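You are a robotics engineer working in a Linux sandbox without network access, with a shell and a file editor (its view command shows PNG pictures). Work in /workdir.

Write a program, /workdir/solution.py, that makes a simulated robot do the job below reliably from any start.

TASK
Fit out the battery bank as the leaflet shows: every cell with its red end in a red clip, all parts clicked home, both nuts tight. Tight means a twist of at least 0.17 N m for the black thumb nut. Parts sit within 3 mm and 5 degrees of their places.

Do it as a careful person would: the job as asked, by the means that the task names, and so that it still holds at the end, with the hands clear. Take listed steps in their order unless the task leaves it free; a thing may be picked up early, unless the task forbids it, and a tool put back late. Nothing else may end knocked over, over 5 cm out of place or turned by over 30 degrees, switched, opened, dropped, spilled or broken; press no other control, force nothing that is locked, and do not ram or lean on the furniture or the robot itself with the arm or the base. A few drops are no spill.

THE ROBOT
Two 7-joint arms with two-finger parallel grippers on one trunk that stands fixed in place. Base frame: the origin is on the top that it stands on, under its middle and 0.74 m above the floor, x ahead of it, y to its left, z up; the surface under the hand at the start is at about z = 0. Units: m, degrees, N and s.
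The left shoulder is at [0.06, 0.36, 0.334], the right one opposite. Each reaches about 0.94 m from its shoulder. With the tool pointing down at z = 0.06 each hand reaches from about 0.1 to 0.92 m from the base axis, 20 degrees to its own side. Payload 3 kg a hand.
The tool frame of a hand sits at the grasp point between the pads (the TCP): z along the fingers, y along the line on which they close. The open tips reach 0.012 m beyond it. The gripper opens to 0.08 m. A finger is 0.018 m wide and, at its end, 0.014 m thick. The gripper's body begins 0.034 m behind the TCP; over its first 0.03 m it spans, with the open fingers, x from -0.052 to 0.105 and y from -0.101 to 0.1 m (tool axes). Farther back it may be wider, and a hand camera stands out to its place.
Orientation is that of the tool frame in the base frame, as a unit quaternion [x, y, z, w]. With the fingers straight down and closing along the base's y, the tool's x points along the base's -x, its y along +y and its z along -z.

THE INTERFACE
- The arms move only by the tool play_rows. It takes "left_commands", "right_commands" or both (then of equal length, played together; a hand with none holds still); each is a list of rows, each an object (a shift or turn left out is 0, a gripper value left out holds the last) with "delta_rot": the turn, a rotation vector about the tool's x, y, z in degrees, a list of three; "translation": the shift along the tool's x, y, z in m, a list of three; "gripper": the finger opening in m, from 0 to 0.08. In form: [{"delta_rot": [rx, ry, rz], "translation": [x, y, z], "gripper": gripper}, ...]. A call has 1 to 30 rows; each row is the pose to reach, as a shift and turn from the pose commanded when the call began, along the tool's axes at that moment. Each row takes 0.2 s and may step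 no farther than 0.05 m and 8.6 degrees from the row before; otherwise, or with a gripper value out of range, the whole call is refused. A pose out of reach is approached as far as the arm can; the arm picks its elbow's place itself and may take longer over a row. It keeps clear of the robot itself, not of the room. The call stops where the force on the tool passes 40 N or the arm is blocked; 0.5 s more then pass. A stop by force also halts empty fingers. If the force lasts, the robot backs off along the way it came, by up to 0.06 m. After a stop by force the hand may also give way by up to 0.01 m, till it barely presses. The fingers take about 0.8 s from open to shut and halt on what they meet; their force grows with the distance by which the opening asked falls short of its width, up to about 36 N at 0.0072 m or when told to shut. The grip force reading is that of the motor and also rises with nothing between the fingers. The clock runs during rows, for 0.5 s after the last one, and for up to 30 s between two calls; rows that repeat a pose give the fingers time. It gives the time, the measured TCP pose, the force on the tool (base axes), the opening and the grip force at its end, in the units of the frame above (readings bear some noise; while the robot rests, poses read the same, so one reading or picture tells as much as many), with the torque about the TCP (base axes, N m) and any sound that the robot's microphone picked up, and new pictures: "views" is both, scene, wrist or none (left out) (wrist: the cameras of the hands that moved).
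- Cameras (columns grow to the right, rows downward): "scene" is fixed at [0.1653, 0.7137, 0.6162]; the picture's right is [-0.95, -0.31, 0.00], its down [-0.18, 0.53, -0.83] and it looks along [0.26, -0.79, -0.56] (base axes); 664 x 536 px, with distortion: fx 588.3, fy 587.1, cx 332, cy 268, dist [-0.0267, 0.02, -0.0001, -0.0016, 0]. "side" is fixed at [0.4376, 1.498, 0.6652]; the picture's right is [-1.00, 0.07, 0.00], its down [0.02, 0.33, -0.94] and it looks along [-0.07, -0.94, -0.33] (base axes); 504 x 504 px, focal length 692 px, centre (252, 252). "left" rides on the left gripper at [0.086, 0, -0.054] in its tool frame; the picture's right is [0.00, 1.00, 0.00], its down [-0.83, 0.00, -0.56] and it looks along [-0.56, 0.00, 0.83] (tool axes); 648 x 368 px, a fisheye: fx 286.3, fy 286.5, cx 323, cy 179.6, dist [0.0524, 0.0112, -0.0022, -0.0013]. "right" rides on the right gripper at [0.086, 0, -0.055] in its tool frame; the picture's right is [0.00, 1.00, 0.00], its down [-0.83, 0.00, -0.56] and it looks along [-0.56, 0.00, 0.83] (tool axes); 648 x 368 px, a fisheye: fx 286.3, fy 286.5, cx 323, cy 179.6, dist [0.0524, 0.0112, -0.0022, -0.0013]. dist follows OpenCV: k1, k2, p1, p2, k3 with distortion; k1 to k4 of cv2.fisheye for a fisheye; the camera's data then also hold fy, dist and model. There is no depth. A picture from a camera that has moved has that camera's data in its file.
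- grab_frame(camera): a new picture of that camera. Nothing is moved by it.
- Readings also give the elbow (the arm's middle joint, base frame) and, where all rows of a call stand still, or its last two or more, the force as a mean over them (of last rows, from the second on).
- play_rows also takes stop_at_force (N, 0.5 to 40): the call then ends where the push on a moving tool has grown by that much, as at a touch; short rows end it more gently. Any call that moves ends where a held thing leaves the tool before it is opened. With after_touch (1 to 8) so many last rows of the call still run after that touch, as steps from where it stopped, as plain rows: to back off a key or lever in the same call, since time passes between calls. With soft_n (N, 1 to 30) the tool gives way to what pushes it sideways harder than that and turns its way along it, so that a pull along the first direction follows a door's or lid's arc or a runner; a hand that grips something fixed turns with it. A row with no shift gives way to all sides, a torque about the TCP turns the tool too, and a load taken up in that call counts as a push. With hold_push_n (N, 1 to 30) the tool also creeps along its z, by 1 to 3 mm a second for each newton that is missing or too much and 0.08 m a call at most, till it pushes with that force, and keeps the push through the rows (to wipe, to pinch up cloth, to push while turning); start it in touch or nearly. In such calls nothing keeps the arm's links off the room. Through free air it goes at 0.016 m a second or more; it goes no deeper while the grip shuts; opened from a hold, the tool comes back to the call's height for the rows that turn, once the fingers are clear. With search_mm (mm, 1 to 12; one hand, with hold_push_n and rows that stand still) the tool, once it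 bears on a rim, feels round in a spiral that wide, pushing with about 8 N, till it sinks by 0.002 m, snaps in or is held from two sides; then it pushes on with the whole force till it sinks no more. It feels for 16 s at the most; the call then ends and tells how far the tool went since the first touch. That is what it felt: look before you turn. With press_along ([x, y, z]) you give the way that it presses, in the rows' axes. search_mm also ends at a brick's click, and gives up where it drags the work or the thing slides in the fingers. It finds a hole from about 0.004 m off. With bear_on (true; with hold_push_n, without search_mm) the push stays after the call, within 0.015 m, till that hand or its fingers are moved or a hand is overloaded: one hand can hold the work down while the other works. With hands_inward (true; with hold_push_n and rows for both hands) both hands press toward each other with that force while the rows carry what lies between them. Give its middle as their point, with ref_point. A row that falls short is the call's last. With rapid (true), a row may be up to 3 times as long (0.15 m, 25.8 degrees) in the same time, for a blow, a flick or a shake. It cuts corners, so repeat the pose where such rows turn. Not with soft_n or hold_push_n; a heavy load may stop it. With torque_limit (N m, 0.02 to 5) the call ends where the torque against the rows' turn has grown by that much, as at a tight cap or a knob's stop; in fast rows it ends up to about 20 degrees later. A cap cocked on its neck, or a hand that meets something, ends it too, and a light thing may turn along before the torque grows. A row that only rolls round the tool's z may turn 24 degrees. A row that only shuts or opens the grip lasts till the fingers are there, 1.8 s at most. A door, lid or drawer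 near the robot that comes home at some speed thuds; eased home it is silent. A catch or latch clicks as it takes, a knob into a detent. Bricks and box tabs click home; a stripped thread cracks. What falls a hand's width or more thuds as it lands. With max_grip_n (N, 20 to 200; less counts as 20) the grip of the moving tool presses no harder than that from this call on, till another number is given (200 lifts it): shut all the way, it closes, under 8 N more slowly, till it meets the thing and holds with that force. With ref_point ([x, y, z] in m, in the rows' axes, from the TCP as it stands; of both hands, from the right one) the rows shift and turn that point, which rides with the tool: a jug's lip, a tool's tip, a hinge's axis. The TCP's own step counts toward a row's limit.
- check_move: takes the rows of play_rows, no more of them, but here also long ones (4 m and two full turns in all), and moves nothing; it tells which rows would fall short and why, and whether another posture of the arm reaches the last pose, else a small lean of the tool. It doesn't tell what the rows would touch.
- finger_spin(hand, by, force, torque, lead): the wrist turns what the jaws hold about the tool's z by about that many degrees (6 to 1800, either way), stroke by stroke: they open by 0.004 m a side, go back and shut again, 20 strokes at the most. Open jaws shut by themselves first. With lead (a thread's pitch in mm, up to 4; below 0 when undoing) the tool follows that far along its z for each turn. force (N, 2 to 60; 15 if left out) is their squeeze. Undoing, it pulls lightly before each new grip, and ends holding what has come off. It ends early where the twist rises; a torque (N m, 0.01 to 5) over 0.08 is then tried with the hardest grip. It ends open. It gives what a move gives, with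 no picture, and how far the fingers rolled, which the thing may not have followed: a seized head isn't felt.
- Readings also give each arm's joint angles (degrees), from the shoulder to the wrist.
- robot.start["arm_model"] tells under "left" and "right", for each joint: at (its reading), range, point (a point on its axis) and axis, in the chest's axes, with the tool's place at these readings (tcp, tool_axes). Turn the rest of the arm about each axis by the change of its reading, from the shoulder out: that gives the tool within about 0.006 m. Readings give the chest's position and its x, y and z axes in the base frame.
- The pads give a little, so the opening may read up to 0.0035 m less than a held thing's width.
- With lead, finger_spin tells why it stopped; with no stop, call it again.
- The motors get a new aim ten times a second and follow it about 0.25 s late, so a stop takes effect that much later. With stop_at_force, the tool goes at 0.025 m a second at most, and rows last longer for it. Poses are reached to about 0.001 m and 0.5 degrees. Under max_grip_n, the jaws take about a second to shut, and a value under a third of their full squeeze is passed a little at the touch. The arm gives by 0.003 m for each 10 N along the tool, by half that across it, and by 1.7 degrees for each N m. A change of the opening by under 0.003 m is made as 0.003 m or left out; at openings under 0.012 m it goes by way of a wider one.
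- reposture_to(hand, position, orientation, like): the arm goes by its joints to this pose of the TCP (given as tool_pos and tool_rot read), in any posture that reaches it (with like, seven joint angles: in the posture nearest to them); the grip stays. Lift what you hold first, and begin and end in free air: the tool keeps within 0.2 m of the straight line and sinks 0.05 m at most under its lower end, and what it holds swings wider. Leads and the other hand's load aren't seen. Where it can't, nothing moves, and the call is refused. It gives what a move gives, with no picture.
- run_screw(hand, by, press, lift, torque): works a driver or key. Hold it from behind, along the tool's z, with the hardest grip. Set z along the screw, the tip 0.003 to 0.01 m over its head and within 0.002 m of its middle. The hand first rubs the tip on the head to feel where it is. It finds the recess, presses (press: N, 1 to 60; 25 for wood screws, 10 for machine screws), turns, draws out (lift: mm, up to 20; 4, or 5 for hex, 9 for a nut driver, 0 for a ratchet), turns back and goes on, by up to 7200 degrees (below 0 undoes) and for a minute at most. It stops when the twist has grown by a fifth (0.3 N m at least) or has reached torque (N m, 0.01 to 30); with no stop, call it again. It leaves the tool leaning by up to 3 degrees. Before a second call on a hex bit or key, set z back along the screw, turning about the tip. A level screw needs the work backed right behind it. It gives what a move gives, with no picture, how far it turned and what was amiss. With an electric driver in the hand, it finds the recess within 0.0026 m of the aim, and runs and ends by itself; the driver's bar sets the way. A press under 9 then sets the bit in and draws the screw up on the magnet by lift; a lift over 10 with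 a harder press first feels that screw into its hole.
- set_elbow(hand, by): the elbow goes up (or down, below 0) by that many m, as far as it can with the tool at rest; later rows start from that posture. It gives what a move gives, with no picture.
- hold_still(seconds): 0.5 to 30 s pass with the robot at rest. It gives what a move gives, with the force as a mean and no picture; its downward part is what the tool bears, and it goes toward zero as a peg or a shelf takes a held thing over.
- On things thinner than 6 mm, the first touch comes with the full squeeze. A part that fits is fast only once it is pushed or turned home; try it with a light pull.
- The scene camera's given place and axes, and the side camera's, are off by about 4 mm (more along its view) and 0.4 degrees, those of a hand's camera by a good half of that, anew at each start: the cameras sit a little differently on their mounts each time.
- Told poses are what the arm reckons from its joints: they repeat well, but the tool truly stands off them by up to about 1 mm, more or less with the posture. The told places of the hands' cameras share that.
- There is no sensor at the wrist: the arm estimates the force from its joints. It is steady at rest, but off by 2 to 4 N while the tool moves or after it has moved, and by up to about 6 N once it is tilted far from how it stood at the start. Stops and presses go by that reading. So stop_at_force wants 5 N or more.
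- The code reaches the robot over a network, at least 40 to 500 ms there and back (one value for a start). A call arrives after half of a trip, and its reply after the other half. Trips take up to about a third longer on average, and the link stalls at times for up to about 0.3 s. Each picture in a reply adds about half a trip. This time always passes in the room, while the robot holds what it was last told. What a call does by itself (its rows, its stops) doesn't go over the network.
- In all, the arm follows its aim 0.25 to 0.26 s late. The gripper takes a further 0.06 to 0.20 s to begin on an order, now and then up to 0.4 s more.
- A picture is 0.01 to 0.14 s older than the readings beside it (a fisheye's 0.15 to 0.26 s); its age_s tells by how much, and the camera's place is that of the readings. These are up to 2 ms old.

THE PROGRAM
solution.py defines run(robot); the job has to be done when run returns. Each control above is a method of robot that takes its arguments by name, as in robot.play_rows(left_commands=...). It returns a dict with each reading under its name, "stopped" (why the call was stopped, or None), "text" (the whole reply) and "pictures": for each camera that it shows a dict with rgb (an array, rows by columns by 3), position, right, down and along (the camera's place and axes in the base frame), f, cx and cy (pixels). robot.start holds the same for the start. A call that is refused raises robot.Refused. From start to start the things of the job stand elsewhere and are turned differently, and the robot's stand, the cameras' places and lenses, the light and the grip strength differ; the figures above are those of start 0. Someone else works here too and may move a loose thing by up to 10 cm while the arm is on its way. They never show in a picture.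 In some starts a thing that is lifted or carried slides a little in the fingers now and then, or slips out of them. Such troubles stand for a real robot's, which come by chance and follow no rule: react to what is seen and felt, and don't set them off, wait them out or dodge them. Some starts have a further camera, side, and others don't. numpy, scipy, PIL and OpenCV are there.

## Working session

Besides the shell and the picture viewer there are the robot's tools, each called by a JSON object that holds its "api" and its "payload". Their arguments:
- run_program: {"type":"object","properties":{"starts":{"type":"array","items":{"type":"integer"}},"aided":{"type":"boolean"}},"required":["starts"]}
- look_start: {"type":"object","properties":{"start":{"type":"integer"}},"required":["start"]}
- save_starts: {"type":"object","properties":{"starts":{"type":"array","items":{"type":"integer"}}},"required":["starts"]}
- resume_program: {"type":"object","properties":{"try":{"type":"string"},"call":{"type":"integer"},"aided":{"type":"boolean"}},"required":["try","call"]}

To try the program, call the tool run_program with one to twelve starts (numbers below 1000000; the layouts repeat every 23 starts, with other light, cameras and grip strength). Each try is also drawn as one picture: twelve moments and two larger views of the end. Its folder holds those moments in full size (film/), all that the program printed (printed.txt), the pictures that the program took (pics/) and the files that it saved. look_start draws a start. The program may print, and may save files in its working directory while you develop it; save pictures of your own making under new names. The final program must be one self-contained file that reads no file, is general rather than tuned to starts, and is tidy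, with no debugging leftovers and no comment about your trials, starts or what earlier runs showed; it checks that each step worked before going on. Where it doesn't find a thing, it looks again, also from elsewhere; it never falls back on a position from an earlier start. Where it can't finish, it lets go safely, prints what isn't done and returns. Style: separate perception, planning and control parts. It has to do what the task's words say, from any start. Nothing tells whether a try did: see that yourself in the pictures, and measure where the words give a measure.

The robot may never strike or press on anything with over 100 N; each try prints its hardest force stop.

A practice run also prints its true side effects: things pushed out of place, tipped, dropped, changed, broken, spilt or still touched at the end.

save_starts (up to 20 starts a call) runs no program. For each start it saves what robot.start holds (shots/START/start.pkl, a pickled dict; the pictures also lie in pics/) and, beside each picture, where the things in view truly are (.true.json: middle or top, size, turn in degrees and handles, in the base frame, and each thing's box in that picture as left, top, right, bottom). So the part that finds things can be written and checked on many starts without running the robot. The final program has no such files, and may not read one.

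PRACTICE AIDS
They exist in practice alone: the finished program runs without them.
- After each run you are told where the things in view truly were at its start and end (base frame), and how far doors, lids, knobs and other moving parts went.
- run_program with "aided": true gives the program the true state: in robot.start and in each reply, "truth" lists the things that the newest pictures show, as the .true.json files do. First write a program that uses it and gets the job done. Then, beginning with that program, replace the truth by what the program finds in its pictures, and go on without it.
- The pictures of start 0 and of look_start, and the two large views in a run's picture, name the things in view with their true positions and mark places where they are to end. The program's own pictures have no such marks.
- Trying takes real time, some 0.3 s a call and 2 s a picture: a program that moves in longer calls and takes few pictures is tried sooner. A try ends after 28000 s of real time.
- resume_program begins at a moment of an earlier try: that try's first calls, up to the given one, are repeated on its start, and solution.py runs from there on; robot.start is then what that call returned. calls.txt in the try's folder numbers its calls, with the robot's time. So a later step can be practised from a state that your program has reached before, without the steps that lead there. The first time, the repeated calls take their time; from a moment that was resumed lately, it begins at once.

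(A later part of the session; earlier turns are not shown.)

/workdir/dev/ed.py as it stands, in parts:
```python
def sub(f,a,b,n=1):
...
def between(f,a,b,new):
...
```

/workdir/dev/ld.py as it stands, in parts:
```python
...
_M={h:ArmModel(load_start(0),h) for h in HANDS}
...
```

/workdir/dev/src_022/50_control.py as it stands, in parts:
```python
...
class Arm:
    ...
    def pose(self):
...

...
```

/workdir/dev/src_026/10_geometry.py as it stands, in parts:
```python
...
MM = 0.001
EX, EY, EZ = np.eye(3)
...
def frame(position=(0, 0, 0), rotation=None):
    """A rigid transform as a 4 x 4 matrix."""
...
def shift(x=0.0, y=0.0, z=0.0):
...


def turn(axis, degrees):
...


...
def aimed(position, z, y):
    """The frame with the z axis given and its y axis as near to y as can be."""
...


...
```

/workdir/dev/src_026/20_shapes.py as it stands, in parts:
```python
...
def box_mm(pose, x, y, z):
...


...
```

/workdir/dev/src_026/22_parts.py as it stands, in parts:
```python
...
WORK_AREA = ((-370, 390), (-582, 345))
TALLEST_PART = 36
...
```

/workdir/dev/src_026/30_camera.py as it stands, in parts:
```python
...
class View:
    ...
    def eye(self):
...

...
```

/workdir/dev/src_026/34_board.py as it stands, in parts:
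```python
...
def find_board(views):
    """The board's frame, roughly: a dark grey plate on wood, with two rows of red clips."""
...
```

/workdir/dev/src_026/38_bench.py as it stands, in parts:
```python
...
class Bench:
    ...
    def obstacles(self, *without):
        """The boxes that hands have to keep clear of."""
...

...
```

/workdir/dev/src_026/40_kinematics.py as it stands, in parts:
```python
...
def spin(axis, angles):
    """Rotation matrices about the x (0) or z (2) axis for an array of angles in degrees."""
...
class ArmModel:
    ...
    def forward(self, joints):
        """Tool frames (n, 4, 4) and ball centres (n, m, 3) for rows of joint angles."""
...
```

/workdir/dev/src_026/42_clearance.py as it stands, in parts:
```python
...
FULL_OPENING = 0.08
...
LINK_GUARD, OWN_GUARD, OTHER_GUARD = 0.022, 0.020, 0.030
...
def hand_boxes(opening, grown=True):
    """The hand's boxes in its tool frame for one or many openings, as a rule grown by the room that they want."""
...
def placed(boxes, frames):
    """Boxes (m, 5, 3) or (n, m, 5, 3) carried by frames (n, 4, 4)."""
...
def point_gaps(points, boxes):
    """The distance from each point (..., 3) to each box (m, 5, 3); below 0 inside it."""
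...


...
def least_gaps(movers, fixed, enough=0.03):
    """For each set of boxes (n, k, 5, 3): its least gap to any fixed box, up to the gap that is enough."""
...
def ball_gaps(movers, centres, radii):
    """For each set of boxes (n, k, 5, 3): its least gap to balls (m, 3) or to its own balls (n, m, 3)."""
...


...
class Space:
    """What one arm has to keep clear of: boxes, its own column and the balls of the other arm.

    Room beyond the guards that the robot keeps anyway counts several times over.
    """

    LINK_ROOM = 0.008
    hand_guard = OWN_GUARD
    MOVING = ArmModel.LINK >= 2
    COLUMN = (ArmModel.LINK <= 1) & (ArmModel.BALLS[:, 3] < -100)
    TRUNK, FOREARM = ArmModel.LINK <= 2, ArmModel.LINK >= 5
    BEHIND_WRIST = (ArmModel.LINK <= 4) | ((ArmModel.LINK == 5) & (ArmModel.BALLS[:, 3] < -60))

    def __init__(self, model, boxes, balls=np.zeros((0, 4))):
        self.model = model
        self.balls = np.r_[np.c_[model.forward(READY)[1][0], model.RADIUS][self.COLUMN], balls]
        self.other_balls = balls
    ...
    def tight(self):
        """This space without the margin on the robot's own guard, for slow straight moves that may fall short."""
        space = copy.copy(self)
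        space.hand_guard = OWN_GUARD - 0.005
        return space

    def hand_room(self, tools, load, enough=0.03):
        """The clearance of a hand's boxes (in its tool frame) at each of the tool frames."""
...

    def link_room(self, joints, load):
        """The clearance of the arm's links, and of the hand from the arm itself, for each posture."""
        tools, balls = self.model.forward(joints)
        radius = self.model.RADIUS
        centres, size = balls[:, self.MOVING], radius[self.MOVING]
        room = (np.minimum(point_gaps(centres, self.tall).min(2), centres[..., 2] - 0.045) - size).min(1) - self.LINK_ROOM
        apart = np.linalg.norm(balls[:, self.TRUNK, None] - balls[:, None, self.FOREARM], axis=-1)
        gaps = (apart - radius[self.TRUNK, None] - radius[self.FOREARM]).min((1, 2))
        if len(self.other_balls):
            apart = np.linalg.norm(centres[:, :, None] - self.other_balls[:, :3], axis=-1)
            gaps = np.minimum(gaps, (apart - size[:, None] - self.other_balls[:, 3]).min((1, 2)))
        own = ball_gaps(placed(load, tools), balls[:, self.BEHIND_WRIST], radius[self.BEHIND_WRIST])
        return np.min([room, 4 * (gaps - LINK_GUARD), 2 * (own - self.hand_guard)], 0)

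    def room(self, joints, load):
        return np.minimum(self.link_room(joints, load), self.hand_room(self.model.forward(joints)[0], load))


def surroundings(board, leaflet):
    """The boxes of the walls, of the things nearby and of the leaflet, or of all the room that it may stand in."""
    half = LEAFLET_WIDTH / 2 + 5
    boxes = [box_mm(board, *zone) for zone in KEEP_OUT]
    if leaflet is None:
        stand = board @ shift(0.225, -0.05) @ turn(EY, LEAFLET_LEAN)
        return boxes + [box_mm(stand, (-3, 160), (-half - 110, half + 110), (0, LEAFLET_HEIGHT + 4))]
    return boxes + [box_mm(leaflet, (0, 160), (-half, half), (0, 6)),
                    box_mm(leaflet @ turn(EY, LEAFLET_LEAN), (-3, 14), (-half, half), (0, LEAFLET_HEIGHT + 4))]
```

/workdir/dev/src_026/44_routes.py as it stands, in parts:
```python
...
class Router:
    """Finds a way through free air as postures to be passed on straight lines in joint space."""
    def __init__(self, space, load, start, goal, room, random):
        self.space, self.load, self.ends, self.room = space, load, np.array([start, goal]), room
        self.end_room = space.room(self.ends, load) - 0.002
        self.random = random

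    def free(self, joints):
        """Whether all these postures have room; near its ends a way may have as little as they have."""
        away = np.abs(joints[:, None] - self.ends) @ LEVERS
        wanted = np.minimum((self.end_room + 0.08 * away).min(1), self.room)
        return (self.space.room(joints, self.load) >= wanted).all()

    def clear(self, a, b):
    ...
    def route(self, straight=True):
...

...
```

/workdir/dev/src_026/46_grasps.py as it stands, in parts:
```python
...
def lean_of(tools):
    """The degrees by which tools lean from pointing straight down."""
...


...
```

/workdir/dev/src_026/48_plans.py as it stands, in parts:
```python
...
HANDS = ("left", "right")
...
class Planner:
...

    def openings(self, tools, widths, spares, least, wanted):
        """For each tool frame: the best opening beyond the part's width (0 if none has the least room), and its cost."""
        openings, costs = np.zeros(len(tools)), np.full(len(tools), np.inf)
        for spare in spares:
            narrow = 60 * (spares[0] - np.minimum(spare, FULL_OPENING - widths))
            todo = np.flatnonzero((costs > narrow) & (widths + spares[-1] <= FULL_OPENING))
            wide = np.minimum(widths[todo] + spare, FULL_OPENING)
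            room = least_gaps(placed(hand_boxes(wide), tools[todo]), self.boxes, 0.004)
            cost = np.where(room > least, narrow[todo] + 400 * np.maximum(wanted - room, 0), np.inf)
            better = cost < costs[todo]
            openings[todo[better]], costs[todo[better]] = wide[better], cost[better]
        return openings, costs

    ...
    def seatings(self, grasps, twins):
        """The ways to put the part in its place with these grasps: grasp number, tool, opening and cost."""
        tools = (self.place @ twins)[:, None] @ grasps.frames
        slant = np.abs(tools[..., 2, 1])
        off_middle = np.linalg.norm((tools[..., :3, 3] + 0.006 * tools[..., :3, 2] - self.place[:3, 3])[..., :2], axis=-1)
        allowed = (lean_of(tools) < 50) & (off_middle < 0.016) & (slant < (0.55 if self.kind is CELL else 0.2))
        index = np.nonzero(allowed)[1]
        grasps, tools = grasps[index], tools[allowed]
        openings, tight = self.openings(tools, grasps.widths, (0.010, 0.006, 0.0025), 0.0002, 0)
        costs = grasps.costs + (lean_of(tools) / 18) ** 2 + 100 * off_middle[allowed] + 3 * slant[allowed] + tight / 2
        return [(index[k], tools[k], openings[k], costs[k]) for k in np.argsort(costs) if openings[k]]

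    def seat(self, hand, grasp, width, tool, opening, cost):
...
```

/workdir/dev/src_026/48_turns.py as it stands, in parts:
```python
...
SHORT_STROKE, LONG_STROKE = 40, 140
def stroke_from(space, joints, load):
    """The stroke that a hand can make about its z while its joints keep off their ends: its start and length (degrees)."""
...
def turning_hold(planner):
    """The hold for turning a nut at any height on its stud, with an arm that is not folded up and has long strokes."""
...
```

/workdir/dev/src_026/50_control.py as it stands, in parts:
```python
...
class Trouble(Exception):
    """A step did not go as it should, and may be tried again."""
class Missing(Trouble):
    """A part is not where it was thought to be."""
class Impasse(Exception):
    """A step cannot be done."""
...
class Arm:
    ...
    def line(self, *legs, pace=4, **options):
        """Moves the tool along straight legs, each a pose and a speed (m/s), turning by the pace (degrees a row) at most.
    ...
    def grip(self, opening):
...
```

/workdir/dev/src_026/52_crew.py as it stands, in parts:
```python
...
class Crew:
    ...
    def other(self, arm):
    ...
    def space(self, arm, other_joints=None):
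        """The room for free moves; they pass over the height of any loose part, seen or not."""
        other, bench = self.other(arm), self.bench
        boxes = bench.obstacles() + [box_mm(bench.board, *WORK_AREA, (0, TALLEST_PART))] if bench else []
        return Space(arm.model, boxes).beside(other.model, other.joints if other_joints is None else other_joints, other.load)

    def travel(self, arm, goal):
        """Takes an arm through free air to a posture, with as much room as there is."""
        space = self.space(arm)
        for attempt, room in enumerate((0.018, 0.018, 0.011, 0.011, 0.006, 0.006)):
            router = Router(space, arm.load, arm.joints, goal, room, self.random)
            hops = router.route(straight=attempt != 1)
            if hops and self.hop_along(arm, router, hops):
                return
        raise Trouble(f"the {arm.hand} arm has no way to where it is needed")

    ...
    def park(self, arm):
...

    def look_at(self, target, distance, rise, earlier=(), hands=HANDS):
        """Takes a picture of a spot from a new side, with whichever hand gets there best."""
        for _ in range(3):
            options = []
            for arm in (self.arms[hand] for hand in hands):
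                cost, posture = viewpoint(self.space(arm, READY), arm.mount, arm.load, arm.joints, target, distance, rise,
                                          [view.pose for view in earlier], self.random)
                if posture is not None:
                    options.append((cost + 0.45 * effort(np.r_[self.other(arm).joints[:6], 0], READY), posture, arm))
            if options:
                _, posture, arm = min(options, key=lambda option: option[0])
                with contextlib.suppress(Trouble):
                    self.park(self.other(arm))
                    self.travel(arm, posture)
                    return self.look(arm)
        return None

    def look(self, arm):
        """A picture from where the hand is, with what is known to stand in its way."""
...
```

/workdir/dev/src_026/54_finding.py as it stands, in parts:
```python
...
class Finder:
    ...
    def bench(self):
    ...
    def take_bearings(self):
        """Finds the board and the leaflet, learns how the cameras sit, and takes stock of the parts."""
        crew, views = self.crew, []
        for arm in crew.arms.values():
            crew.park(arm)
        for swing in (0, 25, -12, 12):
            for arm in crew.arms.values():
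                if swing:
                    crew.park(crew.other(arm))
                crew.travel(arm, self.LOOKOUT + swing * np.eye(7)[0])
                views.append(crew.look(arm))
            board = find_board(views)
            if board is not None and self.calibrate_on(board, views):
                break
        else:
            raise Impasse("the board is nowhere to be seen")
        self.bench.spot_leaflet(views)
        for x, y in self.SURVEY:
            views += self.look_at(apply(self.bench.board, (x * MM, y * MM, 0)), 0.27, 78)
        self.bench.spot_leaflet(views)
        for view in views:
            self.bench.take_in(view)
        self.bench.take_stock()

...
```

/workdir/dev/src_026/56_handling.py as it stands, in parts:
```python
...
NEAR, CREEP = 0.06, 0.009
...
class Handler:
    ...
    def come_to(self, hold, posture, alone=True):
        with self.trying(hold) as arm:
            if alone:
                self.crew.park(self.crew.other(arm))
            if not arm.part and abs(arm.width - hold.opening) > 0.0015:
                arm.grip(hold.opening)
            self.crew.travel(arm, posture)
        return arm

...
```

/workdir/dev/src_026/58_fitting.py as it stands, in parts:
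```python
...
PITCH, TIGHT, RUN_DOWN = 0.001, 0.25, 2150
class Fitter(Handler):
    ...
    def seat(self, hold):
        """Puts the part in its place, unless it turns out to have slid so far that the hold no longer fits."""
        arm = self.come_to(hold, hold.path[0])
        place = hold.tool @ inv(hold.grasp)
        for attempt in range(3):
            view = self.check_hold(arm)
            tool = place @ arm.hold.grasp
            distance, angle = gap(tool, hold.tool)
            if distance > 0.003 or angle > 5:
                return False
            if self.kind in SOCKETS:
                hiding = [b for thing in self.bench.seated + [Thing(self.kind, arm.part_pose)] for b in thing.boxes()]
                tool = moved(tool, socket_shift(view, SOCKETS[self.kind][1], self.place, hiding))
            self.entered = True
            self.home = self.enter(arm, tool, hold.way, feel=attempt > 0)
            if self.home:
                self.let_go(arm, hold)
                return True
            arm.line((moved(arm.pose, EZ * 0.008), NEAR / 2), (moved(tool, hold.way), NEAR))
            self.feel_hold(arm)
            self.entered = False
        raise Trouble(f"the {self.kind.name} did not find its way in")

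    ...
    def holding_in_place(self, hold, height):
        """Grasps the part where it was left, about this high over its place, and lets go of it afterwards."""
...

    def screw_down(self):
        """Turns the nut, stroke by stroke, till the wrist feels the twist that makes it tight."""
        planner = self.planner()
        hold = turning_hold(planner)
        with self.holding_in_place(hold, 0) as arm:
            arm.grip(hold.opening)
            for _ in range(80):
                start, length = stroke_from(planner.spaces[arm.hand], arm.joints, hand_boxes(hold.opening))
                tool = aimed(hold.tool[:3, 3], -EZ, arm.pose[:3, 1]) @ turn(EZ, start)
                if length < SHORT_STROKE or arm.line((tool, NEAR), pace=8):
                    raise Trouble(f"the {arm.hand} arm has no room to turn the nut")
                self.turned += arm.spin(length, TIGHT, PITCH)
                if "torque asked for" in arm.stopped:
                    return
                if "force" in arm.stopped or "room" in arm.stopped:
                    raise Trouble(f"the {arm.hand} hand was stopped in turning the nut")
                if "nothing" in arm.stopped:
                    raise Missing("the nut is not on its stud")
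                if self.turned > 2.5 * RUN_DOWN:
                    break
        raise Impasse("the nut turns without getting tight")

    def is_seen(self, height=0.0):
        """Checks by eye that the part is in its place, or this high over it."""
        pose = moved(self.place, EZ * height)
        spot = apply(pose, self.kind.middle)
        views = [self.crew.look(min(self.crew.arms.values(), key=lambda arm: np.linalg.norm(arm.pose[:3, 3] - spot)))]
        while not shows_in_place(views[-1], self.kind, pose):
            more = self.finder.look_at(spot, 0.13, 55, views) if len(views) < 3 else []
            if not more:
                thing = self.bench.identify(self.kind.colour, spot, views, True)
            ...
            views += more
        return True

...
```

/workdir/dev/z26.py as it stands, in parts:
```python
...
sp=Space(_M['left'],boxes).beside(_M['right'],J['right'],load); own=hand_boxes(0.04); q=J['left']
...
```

```bash
cd /workdir/dev; cat > /tmp/p1.py <<'EOF'
from ed import *
# 1: cage
sub('42_clearance.py','''def surroundings(board, leaflet):''','''def unknown_room(model, joints, load):
    """The boxes to keep out of before the board is found: wherever a wall or a thing may stand, less the room that the arm is in."""
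    tools, balls = model.forward(joints)
    hand = placed(load, tools)[0]
    middles = np.r_[hand[:, 3], balls[0]] / MM
    halves = np.r_[(np.abs(hand[:, :3]) * hand[:, 4, :, None]).sum(1), np.tile(model.RADIUS[:, None], 3)] / MM + 10
    low, high, under = (middles - halves).min(0), (middles + halves).max(0), (middles - halves)[:len(hand), 2].min()
    everywhere = (-1500, 1500)
    return [box_mm(np.eye(4), *zone) for zone in (
        (everywhere, (-1500, min(-530, low[1])), (0, 1500)), ((max(690, high[0]), 1500), everywhere, (0, 1500)),
        ((500, 1500), everywhere, (0, min(310, under))), (everywhere, everywhere, (0, min(100, under))))]


def surroundings(board, leaflet):''')
sub('52_crew.py','''        boxes = bench.obstacles() + [box_mm(bench.board, *WORK_AREA, (0, TALLEST_PART))] if bench else []
''','''        boxes = (bench.obstacles() + [box_mm(bench.board, *WORK_AREA, (0, TALLEST_PART))] if bench
                 else unknown_room(arm.model, arm.joints, arm.load))
''')
# 3: router
sub('42_clearance.py','''    hand_guard = OWN_GUARD
''','''    hand_guard, link_guard = OWN_GUARD, LINK_GUARD
''')
sub('42_clearance.py','''        """This space without the margin on the robot's own guard, for slow straight moves that may fall short."""
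        space = copy.copy(self)
        space.hand_guard = OWN_GUARD - 0.005
''','''        """This space without the margin on the robot's own guards, for moves that may as well fall short or be refused."""
        space = copy.copy(self)
        space.hand_guard, space.link_guard = OWN_GUARD - 0.005, LINK_GUARD - 0.002
''')
sub('42_clearance.py','4 * (gaps - LINK_GUARD)','4 * (gaps - self.link_guard)')
sub('52_crew.py','''        space = self.space(arm)
        for attempt, room in enumerate((0.018, 0.018, 0.011, 0.011, 0.006, 0.006)):
            router = Router(space, arm.load, arm.joints, goal, room, self.random)
''','''        space = self.space(arm)
        for attempt, room in enumerate((0.018, 0.018, 0.011, 0.011, 0.006, 0.006, 0.003)):
            router = Router(space if attempt < 3 else space.tight(), arm.load, arm.joints, goal, room, self.random)
''')
sub('52_crew.py','''    def look_at(self, target, distance, rise, earlier=(), hands=HANDS):
        """Takes a picture''','''    def make_room_for(self, arm):
        """Parks the other arm, if need be after this one has got out of its way."""
        try:
            self.park(self.other(arm))
        except Trouble:
            self.park(arm)
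            self.park(self.other(arm))

    def look_at(self, target, distance, rise, earlier=(), hands=HANDS):
        """Takes a picture''')
sub('52_crew.py','''                    self.park(self.other(arm))
                    self.travel(arm, posture)''','''                    self.make_room_for(arm)
                    self.travel(arm, posture)''')
sub('56_handling.py','self.crew.park(self.crew.other(arm))','self.crew.make_room_for(arm)')
sub('54_finding.py','''        for arm in crew.arms.values():
            crew.park(arm)
        for swing in (0, 25, -12, 12):
            for arm in crew.arms.values():
                if swing:
                    crew.park(crew.other(arm))
                crew.travel(arm, self.LOOKOUT + swing * np.eye(7)[0])
                views.append(crew.look(arm))
            board = find_board(views)
''','''        for swing in (0, 25, -12, 12, 0):
            for arm in crew.arms.values():
                with contextlib.suppress(Trouble):
                    if swing or not views:
                        crew.make_room_for(arm)
                    crew.travel(arm, self.LOOKOUT + swing * np.eye(7)[0])
                    views.append(crew.look(arm))
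            board = find_board(views) if views else None
''')
# 4: nut rounds
between('58_fitting.py','''    def screw_down(self):''','''    def is_seen(''','''    def turn_nut(self):
        """Turns the nut for as long as the arm has room for good strokes; tells whether the wrist felt it get tight."""
        planner, longest = self.planner(), 0
        hold = turning_hold(planner)
        with self.holding_in_place(hold, 0) as arm:
            arm.grip(hold.opening)
            for _ in range(30):
                start, length = stroke_from(planner.spaces[arm.hand], arm.joints, hand_boxes(hold.opening))
                if length < 0.6 * longest or self.turned > 2.5 * RUN_DOWN:
                    break
                longest = max(longest, length)
                tool = aimed(hold.tool[:3, 3], -EZ, arm.pose[:3, 1]) @ turn(EZ, start)
                if longest < SHORT_STROKE or arm.line((tool, NEAR), pace=8):
                    raise Trouble(f"the {arm.hand} arm has no room to turn the nut")
                self.turned += arm.spin(length, TIGHT, PITCH)
                if "torque asked for" in arm.stopped:
                    return True
                if "force" in arm.stopped or "room" in arm.stopped:
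                    raise Trouble(f"the {arm.hand} hand was stopped in turning the nut")
                if "nothing" in arm.stopped:
                    raise Missing("the nut is not on its stud")
        return False

    def screw_down(self):
        """Turns the nut till it is tight, from a fresh posture whenever the strokes have grown short."""
        for _ in range(15):
            if self.turn_nut():
                return
            if self.turned > 2.5 * RUN_DOWN:
                break
        raise Impasse("the nut turns without getting tight")

''')
EOF
python /tmp/p1.py; grep -n "nut\|step 7\|step 8\|TROUBLE" /workdir/runs/026_start56/log.txt | head -30; ./lg.sh 026_start56 7 70 | grep -n "fing\|TROUBLE\|repo" | cut -c1-170 | head -50
```

```text
30:bearings [ 292.9 -397.7    0.1] 22s [('cell', (-155, 179, 13), 1.0), ('cell', (34, 194, 18), 1.1), ('cell', (-4, 195, 18), 0.8), ('cell', (150, 116, 11), 1.0), ('cell', (72, 192, 19), 1.0), ('cell', (-43, 198, 21), 0.6), ('orange fuse', (119, -467, 5), 1.1), ('cover', (151, -31, 14), 1.2), ('black relay', (199, -419, 15), 0.8), ('nut', (200, -182, 11), 1.1), ('nut', (182, -256, 8), 1.0), ('purple relay', (-195, -102, 15), 0.8), ('volt meter', (-246, -370, 21), 1.0), ('green fuse', (-207, -165, 6), 1.0), ('charging module', (147, -218, 15), 1.0), ('yellow fuse', (-174, -356, 6), 1.0), ('blue fuse', (-152, -263, 7), 0.7), ('isolator link', (-20, -407, 9), 1.0)]
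231:=== step 7 nut call 222 t 537
233:inspect nut [ 200.5 -182.4   10.1] -> nut [ 200.8 -183.3   10.1] cr 1.17 lead 201 flat 1  1.2s view 224
234:plan nut 42 [('r', 24, 40, 0), ('r', 24, 34, 0)] 0.9s
238:last look nut view 228 [ 0.7 -0.5  0. ] q 0.85 
242:plan nut 1 [('r', 24, None, False), ('r', 24, 34, 0)] 0.8s
245:held nut view 234 [ 0.3 -0.1 -0.9  0.   1.5 -0. ] q 0.56  0.4s
275:TROUBLE the right arm has no room to turn the nut 
295:TROUBLE the right arm has no room to turn the nut 
315:TROUBLE the right arm has no room to turn the nut 
325:confirm nut view 311 True [ 0.6 -1.1  0.6  0.6  0.3  0. ] q 0.67 
326:=== step 8 nut call 311 t 948
328:inspect nut [ 181.9 -256.     8. ] -> nut [ 182.  -257.8   10.1] cr 1.09 lead 175 flat 1  1.7s view 313
329:plan nut 106 [('r', 24, 40, 15), ('r', 24, 34, 15)] 4.5s
333:last look nut view 317 [-1.3  0.3  0.1] q 0.71 
337:plan nut 1 [('r', 24, None, False), ('r', 24, 34, 15)] 0.4s
341:held nut view 324 [-0.2 -0.  -0.  -0.   1.3  0. ] q 0.66  0.3s
345:held nut view 328 [-0.  -0.1 -0.1 -0.1  0.5 -0. ] q 0.62  0.4s
395:confirm nut view 378 True [-0.9 -0.3  0.5  0.4 -0.8 -0.7] q 0.74 
931:TROUBLE the isolator link did not find its way in 
1049:TROUBLE the isolator link did not find its way in 
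1102:TROUBLE the isolator link did not find its way in 
1133:TROUBLE the isolator link did not find its way in 
1193:TROUBLE the isolator link did not find its way in 
1221:TROUBLE the isolator link did not find its way in 
1276:TROUBLE the isolator link did not find its way in 
1306:TROUBLE the isolator link did not find its way in 
20: #245 590 fing r {by: 140.0} p [0.2 -94.8 68.2] f [-0.1 -0.6 0.4] w 36.0 [80 42 -81 170 87 41 26] {fingers rolled: 140.0, strokes: 2}
22: #247 604 fing r {by: 140.0} p [0.1 -94.5 67.7] f [-0.3 0.6 0.4] w 37.4 [77 31 -81 170 82 31 27] {fingers rolled: 140.0, strokes: 2}
24: #249 615 fing r {by: 140.0} p [0.4 -94.6 68.1] f [0.8 -0.3 0.6] w 36.0 [77 30 -82 170 81 30 97] {fingers rolled: 140.0, strokes: 2}
26: #251 632 fing r {by: 70.0} p [0.1 -94.5 69. ] f [-1.6 -0.9 0.3] w 36.0 [76 23 -82 171 77 24 49] {fingers rolled: 70.0, strokes: 2}
28: #253 646 fing r {by: 60.0} p [-0.4 -94.9 68.1] f [-0.8 -0.8 0.1] w 36.0 [75 22 -81 171 76 22 48] {fingers rolled: 60.0, strokes: 2}
30: #255 662 fing r {by: 70.0} p [-0.3 -94.9 68. ] f [1.1 0. -0.1] w 36.0 [75 22 -82 171 77 23 58] {fingers rolled: 70.0, strokes: 2}
32: #257 677 fing r {by: 60.0} p [0.1 -94.7 67.9] f [0.7 0. 0.7] w 36.0 [75 22 -82 171 75 22 58] {fingers rolled: 60.0, strokes: 2}
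34: #259 692 fing r {by: 60.0} p [0.2 -94.6 67.9] f [1.3 -1.6 -0.1] w 36.0 [75 21 -82 171 75 22 57] {fingers rolled: 60.0, strokes: 2}
36: #261 708 fing r {by: 60.0} p [-0.3 -95.3 69.1] f [1.4 -0.8 0.3] w 36.0 [76 21 -82 171 74 21 57] {fingers rolled: 60.0, strokes: 2}
39:TROUBLE the right arm has no room to turn the nut 
44: #270 735 fing r {by: 140.0} p [0.3 -94.9 67.6] f [0.1 -0.2 1.2] w 37.4 [80 43 -81 170 88 42 26] {fingers rolled: 140.0, strokes: 2}
46: #272 749 fing r {by: 140.0} p [0.9 -95.5 68.3] f [-0.3 1. 1.8] w 36.4 [78 32 -81 170 82 32 27] {fingers rolled: 140.0, strokes: 2}
48: #274 760 fing r {by: 140.0} p [0.6 -94.6 68.3] f [0.2 1.4 0.1] w 37.1 [77 30 -82 170 81 30 87] {fingers rolled: 140.0, strokes: 2}
50: #276 778 fing r {by: 90.0} p [-0.3 -95.1 68.3] f [0.3 1. 0.7] w 37.1 [76 24 -82 171 77 24 49] {fingers rolled: 90.0, strokes: 2}
52: #278 794 fing r {by: 60.0} p [-0.2 -94.8 68.5] f [-0.1 0.2 1.9] w 36.4 [75 22 -82 171 76 23 49] {fingers rolled: 60.0, strokes: 2}
54: #280 810 fing r {by: 60.0} p [-0.1 -94.6 68.5] f [-1.1 0.6 -1.2] w 36.4 [75 21 -82 171 75 22 48] {fingers rolled: 60.0, strokes: 2}
57:TROUBLE the right arm has no room to turn the nut 
62: #289 837 fing r {by: 140.0} p [0.3 -94.9 67.7] f [-1.3 0.3 0.6] w 37.4 [80 42 -81 170 87 42 26] {fingers rolled: 140.0, strokes: 2}
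64: #291 851 fing r {by: 140.0} p [0.1 -94.7 68.1] f [0.2 0.7 -1.5] w 37.1 [78 32 -82 170 82 32 27] {fingers rolled: 140.0, strokes: 2}
66: #293 862 fing r {by: 140.0} p [0.9 -94.8 68.1] f [0.3 -0.8 0.2] w 37.4 [77 30 -81 170 82 30 98] {fingers rolled: 140.0, strokes: 2}
68: #295 879 fing r {by: 80.0} p [0.1 -94.8 68.2] f [0.7 -1.2 0.1] w 37.1 [75 23 -82 171 77 23 49] {fingers rolled: 80.0, strokes: 2}
70: #297 895 fing r {by: 60.0} p [-0.2 -95. 68.5] f [-0.8 -0.1 0.6] w 36.7 [75 22 -82 171 76 23 49] {fingers rolled: 60.0, strokes: 2}Traceback (most recent call last):
  File "/tmp/p1.py", line 1, in <module>
    from ed import *
ModuleNotFoundError: No module named 'ed'
```

```bash
cd /workdir/dev; export PYTHONPATH=/workdir/dev OMP_NUM_THREADS=1 OPENBLAS_NUM_THREADS=1; python /tmp/p1.py; cat > /tmp/p2.py <<'EOF'
from ed import *
sub('48_plans.py','''        openings, costs = np.zeros(len(tools)), np.full(len(tools), np.inf)
        for spare in spares:
            narrow = 60 * (spares[0] - np.minimum(spare, FULL_OPENING - widths))
            todo = np.flatnonzero((costs > narrow) & (widths + spares[-1] <= FULL_OPENING))
            wide = np.minimum(widths[todo] + spare, FULL_OPENING)
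            room = least_gaps(placed(hand_boxes(wide), tools[todo]), self.boxes, 0.004)
''','''        openings, costs = np.zeros(len(tools)), np.full(len(tools), np.inf)
        shut = self.room_for(tools, widths)
        for spare in spares:
            narrow = 60 * (spares[0] - np.minimum(spare, FULL_OPENING - widths))
            todo = np.flatnonzero((costs > narrow) & (shut > least) & (widths + spares[-1] <= FULL_OPENING))
            wide = np.minimum(widths[todo] + spare, FULL_OPENING)
            room = np.minimum(self.room_for(tools[todo], wide), shut[todo])
''')
sub('48_plans.py','''    def openings(self, tools''','''    def room_for(self, tools, openings):
        """The clearance of a hand from the things on the bench at each of the tool frames."""
        return least_gaps(placed(hand_boxes(openings), tools), self.boxes, 0.004)

    def openings(self, tools''')
sub('48_plans.py','''        costs = grasps.costs + (lean_of(tools) / 18) ** 2 + 100 * off_middle[allowed] + 3 * slant[allowed] + tight / 2
        return [(index[k], tools[k], openings[k], costs[k]) for k in np.argsort(costs) if openings[k]]
''','''        deeper = self.room_for(tools - 0.002 * (frame(EZ) - np.eye(4)), grasps.widths)
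        costs = (grasps.costs + (lean_of(tools) / 18) ** 2 + 100 * off_middle[allowed] + 3 * slant[allowed] + tight / 2
                 + 800 * np.maximum(-deeper, 0))
        return [(index[k], tools[k], openings[k], costs[k]) for k in np.argsort(costs) if openings[k]]
''')
sub('58_fitting.py','''            if distance > 0.003 or angle > 5:
''','''            if distance > 0.003 or angle > 5 or self.planner().room_for(tool[None], hold.width)[0] < 0:
''')
EOF
python /tmp/p2.py; cat ld.py | head -40; python z26.py
```

```text
import glob,sys
sys.path.insert(0,'/workdir/dev')
exec(open('/workdir/dev/head.py').read())
for _f in sorted(glob.glob('/workdir/src/[1-8]*.py')): exec(compile(open(_f).read(),_f,'exec'))
from off import board as true_board, start as load_start
from truth import things
from mont import mont
from pk import load as loadpic, bgr
np.set_printoptions(precision=4,suppress=True,linewidth=200)
def data(i):
    return pickle.load(open(sorted(glob.glob(f'/workdir/runs/*_start{i}/data.pkl'))[-1],'rb'))
def raw_views(i):
    d=data(i); out=[]
    for v in d['views']:
        V=View(v['picture']); V.hand=v['hand']; V.tag=v['tag']; V.joints=v['joints']; out.append(V)
    return d,out
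def cal_views(i):
    d,vs=raw_views(i); board,hands=pickle.load(open(f'/workdir/dev/cal/{i}.pkl','rb'))
    for V in vs: V.pose=moved(V.pose@hands[V.hand][0],hands[V.hand][1])
    return d,vs,board
KINDS={k.name:k for k,_ in STEPS}; KINDS.update({'battery cell':CELL,'cell cover':COVER,'black thumb nut':NUT})
_M={h:ArmModel(load_start(0),h) for h in HANDS}
def dress(V,B,leaf=None):
    boxes=BOARD.boxes(B); tones=[GREY]*len(boxes)
    f=FITTINGS.boxes(B); boxes+=f; tones+=[WOODEN]*len(f)
    f=[box_mm(B,*z) for z in KEEP_OUT]+POLE+foot_boxes(_M['left'])+foot_boxes(_M['right'])
    if leaf is not None: f+=surroundings(B,leaf)[-1:]
    balls=[]
    for h,(q,w,T) in V.joints.items():
        f+=list(placed(hand_boxes(w+0),T[None])[0]); balls.append(np.c_[_M[h].forward(q)[1][0],ArmModel.RADIUS][:-2 if h==V.hand else None])
    V.boxes=np.array(boxes+f); V.tones=np.array(tones+[MOTLEY]*len(f)); V.balls=np.concatenate(balls); V.cache={}
    return V
def true_centre(kind,pose):
    lo=np.min([s.low for s in kind.shape.solids],0); hi=np.max([s.high for s in kind.shape.solids],0)
    return apply(pose,(lo+hi)/2)

def bench_boxes(b,l): return BOARD.boxes(b)+FITTINGS.boxes(b)+surroundings(b,l)
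def dress2(V,bench):
    boxes,tones=bench.scenery(); f=[]; balls=[]
    for h,(q,w,T) in V.joints.items():Traceback (most recent call last):
  File "/workdir/dev/z26.py", line 1, in <module>
    from rv import *
  File "/workdir/dev/rv.py", line 1, in <module>
    from ld import *
  File "/workdir/dev/ld.py", line 3, in <module>
    exec(open('/workdir/dev/head.py').read())
    ~~~~^^^^^^^^^^^^^^^^^^^^^^^^^^^^^^^^^^^^^
  File "<string>", line 1, in <module>
ModuleNotFoundError: No module named 'cv2'
```

```bash
cd /workdir/dev; export OMP_NUM_THREADS=1 OPENBLAS_NUM_THREADS=1; python - <<'EOF'
from ed import *
sub('48_plans.py','tools - 0.002 * (frame(EZ) - np.eye(4))','shift(z=-0.002) @ tools')
EOF
cat >> z26.py <<'EOF'
for room in (0.011,0.006,0.003):
  for seed in range(3):
    t0=time.time(); r=Router(sp.tight(),own,q,goal,room,np.random.default_rng(seed)); h=r.route(); print('tight',room,h and len(h),round(time.time()-t0,1),r.end_room*1000)
EOF
python z26.py | tail -18
```

```text
0.018 None 1.9 [ 2. 28.]
0.018 None 1.8 [ 2. 28.]
0.018 None 1.9 [ 2. 28.]
0.011 None 1.9 [ 2. 28.]
0.011 None 1.8 [ 2. 28.]
0.011 None 1.7 [ 2. 28.]
0.006 None 1.8 [ 2. 28.]
0.006 None 1.8 [ 2. 28.]
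0.006 None 1.8 [ 2. 28.]
tight 0.011 None 1.9 [ 2. 28.]
tight 0.011 None 1.9 [ 2. 28.]
tight 0.011 None 1.8 [ 2. 28.]
tight 0.006 None 2.0 [ 2. 28.]
tight 0.006 None 1.9 [ 2. 28.]
tight 0.006 None 1.8 [ 2. 28.]
tight 0.003 1 0.0 [ 2. 28.]
tight 0.003 1 0.0 [ 2. 28.]
tight 0.003 1 0.0 [ 2. 28.]
```

```bash
cd /workdir/dev; export OMP_NUM_THREADS=1 OPENBLAS_NUM_THREADS=1; cat /tmp/feas2.txt | cut -c1-330; cat z14.py; for r in 026_start78 026_start56 026_start48; do echo $r; awk '/^(plan|drag|inspect|held|bearings)/{t=$NF; if($1=="inspect") t=$(NF-2); if($1=="bearings") t=0; sub("s","",t); s[$1]+=t; n[$1]++} END{for(k in s) print k,n[k],s[k]}' ../runs/$r/log.txt; tail -1 ../runs/$r/printed.txt; done
```

```text
0 yef:rlr0/0[15] isl:rl7/14[14]
1 cec:rl0/0[19] isl:<147 r0:100 rl37/0>[50]
2 yef:<305 r8:28 rlr0/30>[33] grf:<348 r0:92 rlr30/0>[36]
3 nun:NONE yef:rl14/0[19] grf:<115 r41o:211 rl14/0>[82] orf:rl14/0[23] blf:rlr0/30[13] isl:rlr7/0[21]
4 cec:<372 r45:20 lr45/0>[20] pur:rl29/30[33] chm:r14/15[25] yef:<131 r6o:108 lrl0/0>[49] blf:<511 stage[ 229 -426] rlr0/15>[56]
5 blr:rlr14/0[13] grf:<305 l4o:36 rl29/14>[16]
6 
7 cec:rl15/0[14] blr:rlr30/0[59] pur:<136 r39:211 rl15/29>[25] chm:r15/15[22] orf:rl14/0[15] blf:rl15/0[13]
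8 nun:<599 r34o:108 r0/0>[14] blr:<169 r4:100 rlr30/0>[44] yef:rl14/0[21] grf:rl0/30[24] isl:rlr7/0[16]
9 yef:<486 stage[227 247] lrl0/0>[42] grf:rl14/0[13] orf:<133 r41o:212 rlr0/15>[71] blf:rlr0/14[13]
10 cec:lr15/14[19] chm:rlr15/15[16] grf:<204 stage[163 125] lrl14/15>[17] LEAN isl:rlr22/0[15]
11 cec:<649 r6:212 l0/0>[26] yef:<249 l4:140 lrl10/0>[21] grf:lrl0/0[17] blf:<399 r4:100 rl29/14>[9]
12 orf:<114 r52o:76 rl29/15>[24] blf:<231 r0:84 rl15/0>[39] isl:<445 r0:76 rl7/0>[10]
13 blr:<212 r4:44 rlr15/0>[149] vom:lrl14/0[14] orf:<157 r4:84 rl14/0>[32]
14 orf:<507 r0:20 rlr30/15>[54] blf:rlr0/14[15] isl:rlr7/14[18]
15 blr:<151 l6o:139 rl14/0>[40] yef:<311 stage[ 153 -179] lr14/0>[23] orf:<144 l14:132 lr30/14>[54]
16 vom:rl15/0[12] chm:r14/15[45] orf:<119 r46o:123 rl14/0>[34]
17 pur:<154 r4:211 rlr0/0>[53] yef:<524 r0:27 stage[179 180] lrl0/0>[71] grf:rl14/0[14] orf:rlr0/14[22] blf:rl29/14[14] isl:rlr7/15[15]
18 pur:lrl15/0[15] vom:rlr29/0[18] yef:<131 r6o:212 lrl0/0>[48]
19 cec:lr0/0[13] blr:lr14/0[21] pur:<141 r45:196 rl14/0>[38] vom:r14/14[13] blf:<385 r8:92 rl15/0>[20]
20 
21 yef:<125 r36o:212 rl14/0>[87] grf:<481 r0:20 rl14/0>[44] orf:rl14/0[16] blf:rl14/0[14] isl:rlr37/0[16]
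22 blr:<151 r6:60 rlr45/0>[104] chm:r5/15[15] grf:<123 r54o:164 lr14/0>[26] blf:<224 r0:92 rl14/0>[50]
from feas import *
for a in sys.argv[1:]:
    i,ns=a.split(':'); study(int(i),[int(n) for n in ns.split(',')])
026_start78
bearings 1 0
drag 4 51.6
inspect 27 77.5
held 40 27.2
plan 70 361.2
0:50 1:46 2:59 3:113 4:104 5:32 6:52 7:247 8:274 9:100 10:91 11:101 12:40 13:263 14:91 15:372 16:143 17:135 | t 2387 pics 176 cpu 644
026_start56
bearings 1 0
inspect 24 72.8
held 68 40
plan 77 347.4
0:76 1:72 2:38 3:43 4:121 5:53 6:54 7:412 8:296 9:125 10:114 11:51 12:149 13:79 14:193 15:99 16:122 | t 3401 pics 196 cpu 723
026_start48
bearings 1 0
drag 2 32.4
inspect 22 150.2
held 43 23.1
plan 82 368
0:137 1:32 2:36 3:37 4:119 5:30 6:61 7:283 8:361 9:88 10:135 11:65 12:50 13:211 14:FAIL 15:289 16:98 17:94 | t 2647 pics 160 cpu 894
```

```bash
cd /workdir/dev; export OMP_NUM_THREADS=1 OPENBLAS_NUM_THREADS=1; head -9 z26.py > /tmp/z.py; cat >> /tmp/z.py <<'EOF'
line=np.linspace(q,goal,30); s=sp
for s in (sp,sp.tight()):
    print(s.link_room(line,own)*1000); print(s.hand_room(_M['left'].forward(line)[0],own)*1000)
tools,balls=s.model.forward(line); centres,size=balls[:,s.MOVING],s.model.RADIUS[s.MOVING]
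pg=point_gaps(centres,s.tall)-size[None,:,None]; print((pg.min((1,2)))*1000, np.unravel_index(pg[0].argmin(),pg[0].shape)); print(s.tall[np.unravel_index(pg[0].argmin(),pg[0].shape)[1]]*1000)
EOF
cp /tmp/z.py z27.py; python z27.py
```

```text
{'left': array([  -4.,   -3.,   53.,  143.,   93.,   31., -122.]), 'right': array([ 15.,   6.,  -5., 158.,  98.,  82., -74.])}
room [4.] [30.]Traceback (most recent call last):
  File "/workdir/dev/z27.py", line 10, in <module>
    line=np.linspace(q,goal,30); s=sp
                       ^^^^
NameError: name 'goal' is not defined
```

```bash
cd /workdir/dev; export OMP_NUM_THREADS=1 OPENBLAS_NUM_THREADS=1; sed -i 's/^line=np.linspace(q,goal,30); s=sp/goal=np.r_[READY[:6],np.clip(q[6],-45,45)]; line=np.linspace(q,goal,30); s=sp/' z27.py; cat >> z27.py <<'EOF'
radius=s.model.RADIUS
apart = np.linalg.norm(balls[:, s.TRUNK, None] - balls[:, None, s.FOREARM], axis=-1)
print('self',(apart - radius[s.TRUNK, None] - radius[s.FOREARM]).min((1, 2))*1000)
apart = np.linalg.norm(centres[:, :, None] - s.other_balls[:, :3], axis=-1)
print('other',(apart - size[:, None] - s.other_balls[:, 3]).min((1, 2))*1000)
print('own',ball_gaps(placed(own, tools), balls[:, s.BEHIND_WRIST], radius[s.BEHIND_WRIST])*1000)
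EOF
python z27.py
```

```text
{'left': array([  -4.,   -3.,   53.,  143.,   93.,   31., -122.]), 'right': array([ 15.,   6.,  -5., 158.,  98.,  82., -74.])}
room [4.] [30.]
[ 4.  4.  4.  4.  4.  5.  5.  6.  6.  7.  8.  9. 10. 12. 13. 15. 16. 18. 20. 22. 24. 26. 29. 31. 34. 37. 40. 43. 46. 50.]
[30. 30. 21. 14.  7.  6.  8.  9. 14. 14. 23. 30. 30. 30. 30. 30. 30. 30. 30. 30. 30. 30. 30. 30. 30. 30. 30. 30. 30. 30.]
[ 4.  4.  4.  4.  4.  5.  5.  6.  6.  7.  8.  9. 10. 12. 13. 15. 16. 18. 20. 22. 24. 26. 29. 31. 34. 37. 40. 43. 46. 50.]
[30. 30. 21. 14.  7.  6.  8.  9. 14. 14. 23. 30. 30. 30. 30. 30. 30. 30. 30. 30. 30. 30. 30. 30. 30. 30. 30. 30. 30. 30.]
[12. 12. 12. 12. 12. 13. 13. 14. 14. 15. 16. 17. 18. 20. 21. 23. 24. 26. 28. 30. 32. 34. 37. 39. 42. 45. 48. 51. 54. 58.] (np.int64(9), np.int64(22))
[[1000.    0.    0.]
 [   0. 1000.    0.]
 [   0.    0. 1000.]
 [-220.    0. 1070.]
 [ 280.  190.  430.]]
self [128. 129. 129. 130. 130. 131. 131. 132. 132. 133. 133. 134. 134. 135. 135. 136. 136. 137. 137. 138. 138. 139. 139. 140. 140. 141. 141. 141. 142. 142.]
other [214. 222. 231. 240. 251. 262. 269. 276. 283. 291. 300. 309. 318. 326. 334. 343. 351. 357. 364. 371. 379. 386. 395. 403. 412. 421. 431. 441. 451. 461.]
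own [177. 176. 174. 171. 168. 164. 160. 157. 153. 150. 146. 143. 140. 137. 135. 132. 130. 128. 127. 125. 124. 122. 120. 118. 116. 113. 110. 107. 105. 103.]
```

```bash
cd /workdir/dev; export OMP_NUM_THREADS=1 OPENBLAS_NUM_THREADS=1; python - <<'EOF'
from ed import *
sub('42_clearance.py','    hand_guard, link_guard = OWN_GUARD, LINK_GUARD\n','    hand_guard = OWN_GUARD\n')
sub('42_clearance.py','''        """This space without the margin on the robot's own guards, for moves that may as well fall short or be refused."""
        space = copy.copy(self)
        space.hand_guard, space.link_guard = OWN_GUARD - 0.005, LINK_GUARD - 0.002
''','''        """This space without the margin on the robot's own guard, for moves that may as well fall short."""
        space = copy.copy(self)
        space.hand_guard = OWN_GUARD - 0.005
''')
sub('42_clearance.py','4 * (gaps - self.link_guard)','4 * (gaps - LINK_GUARD)')
sub('42_clearance.py','''    def room(self, joints, load):
        return np.minimum(self.link_room(joints, load), self.hand_room(self.model.forward(joints)[0], load))
''','''    def rooms(self, joints, load):
        """The clearance of the links and that of the hand, for each posture."""
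        return np.c_[self.link_room(joints, load), self.hand_room(self.model.forward(joints)[0], load)]

    def room(self, joints, load):
        return self.rooms(joints, load).min(1)
''')
sub('44_routes.py','self.end_room = space.room(self.ends, load) - 0.002','self.end_rooms = space.rooms(self.ends, load) - 0.002')
sub('44_routes.py','''        wanted = np.minimum((self.end_room + 0.08 * away).min(1), self.room)
        return (self.space.room(joints, self.load) >= wanted).all()
''','''        wanted = np.minimum((self.end_rooms + away[..., None] * [0.025, 0.08]).min(1), self.room)
        return (self.space.rooms(joints, self.load) >= wanted).all()
''')
sub('52_crew.py','space if attempt < 3 else space.tight()','space if attempt < 5 else space.tight()')
EOF
sed -i 's/r.end_room\*1000/r.end_rooms[0]*1000/' z26.py; python z26.py | tail -18 | head -10
```

```text
0.018 None 1.9 [ 2. 28.]
0.018 None 1.8 [ 2. 28.]
0.018 3 0.4 [ 2. 28.]
0.011 3 0.6 [ 2. 28.]
0.011 3 1.8 [ 2. 28.]
0.011 3 0.3 [ 2. 28.]
0.006 3 0.4 [ 2. 28.]
0.006 3 0.4 [ 2. 28.]
0.006 3 0.3 [ 2. 28.]
tight 0.011 3 0.6 [ 2. 28.]
```

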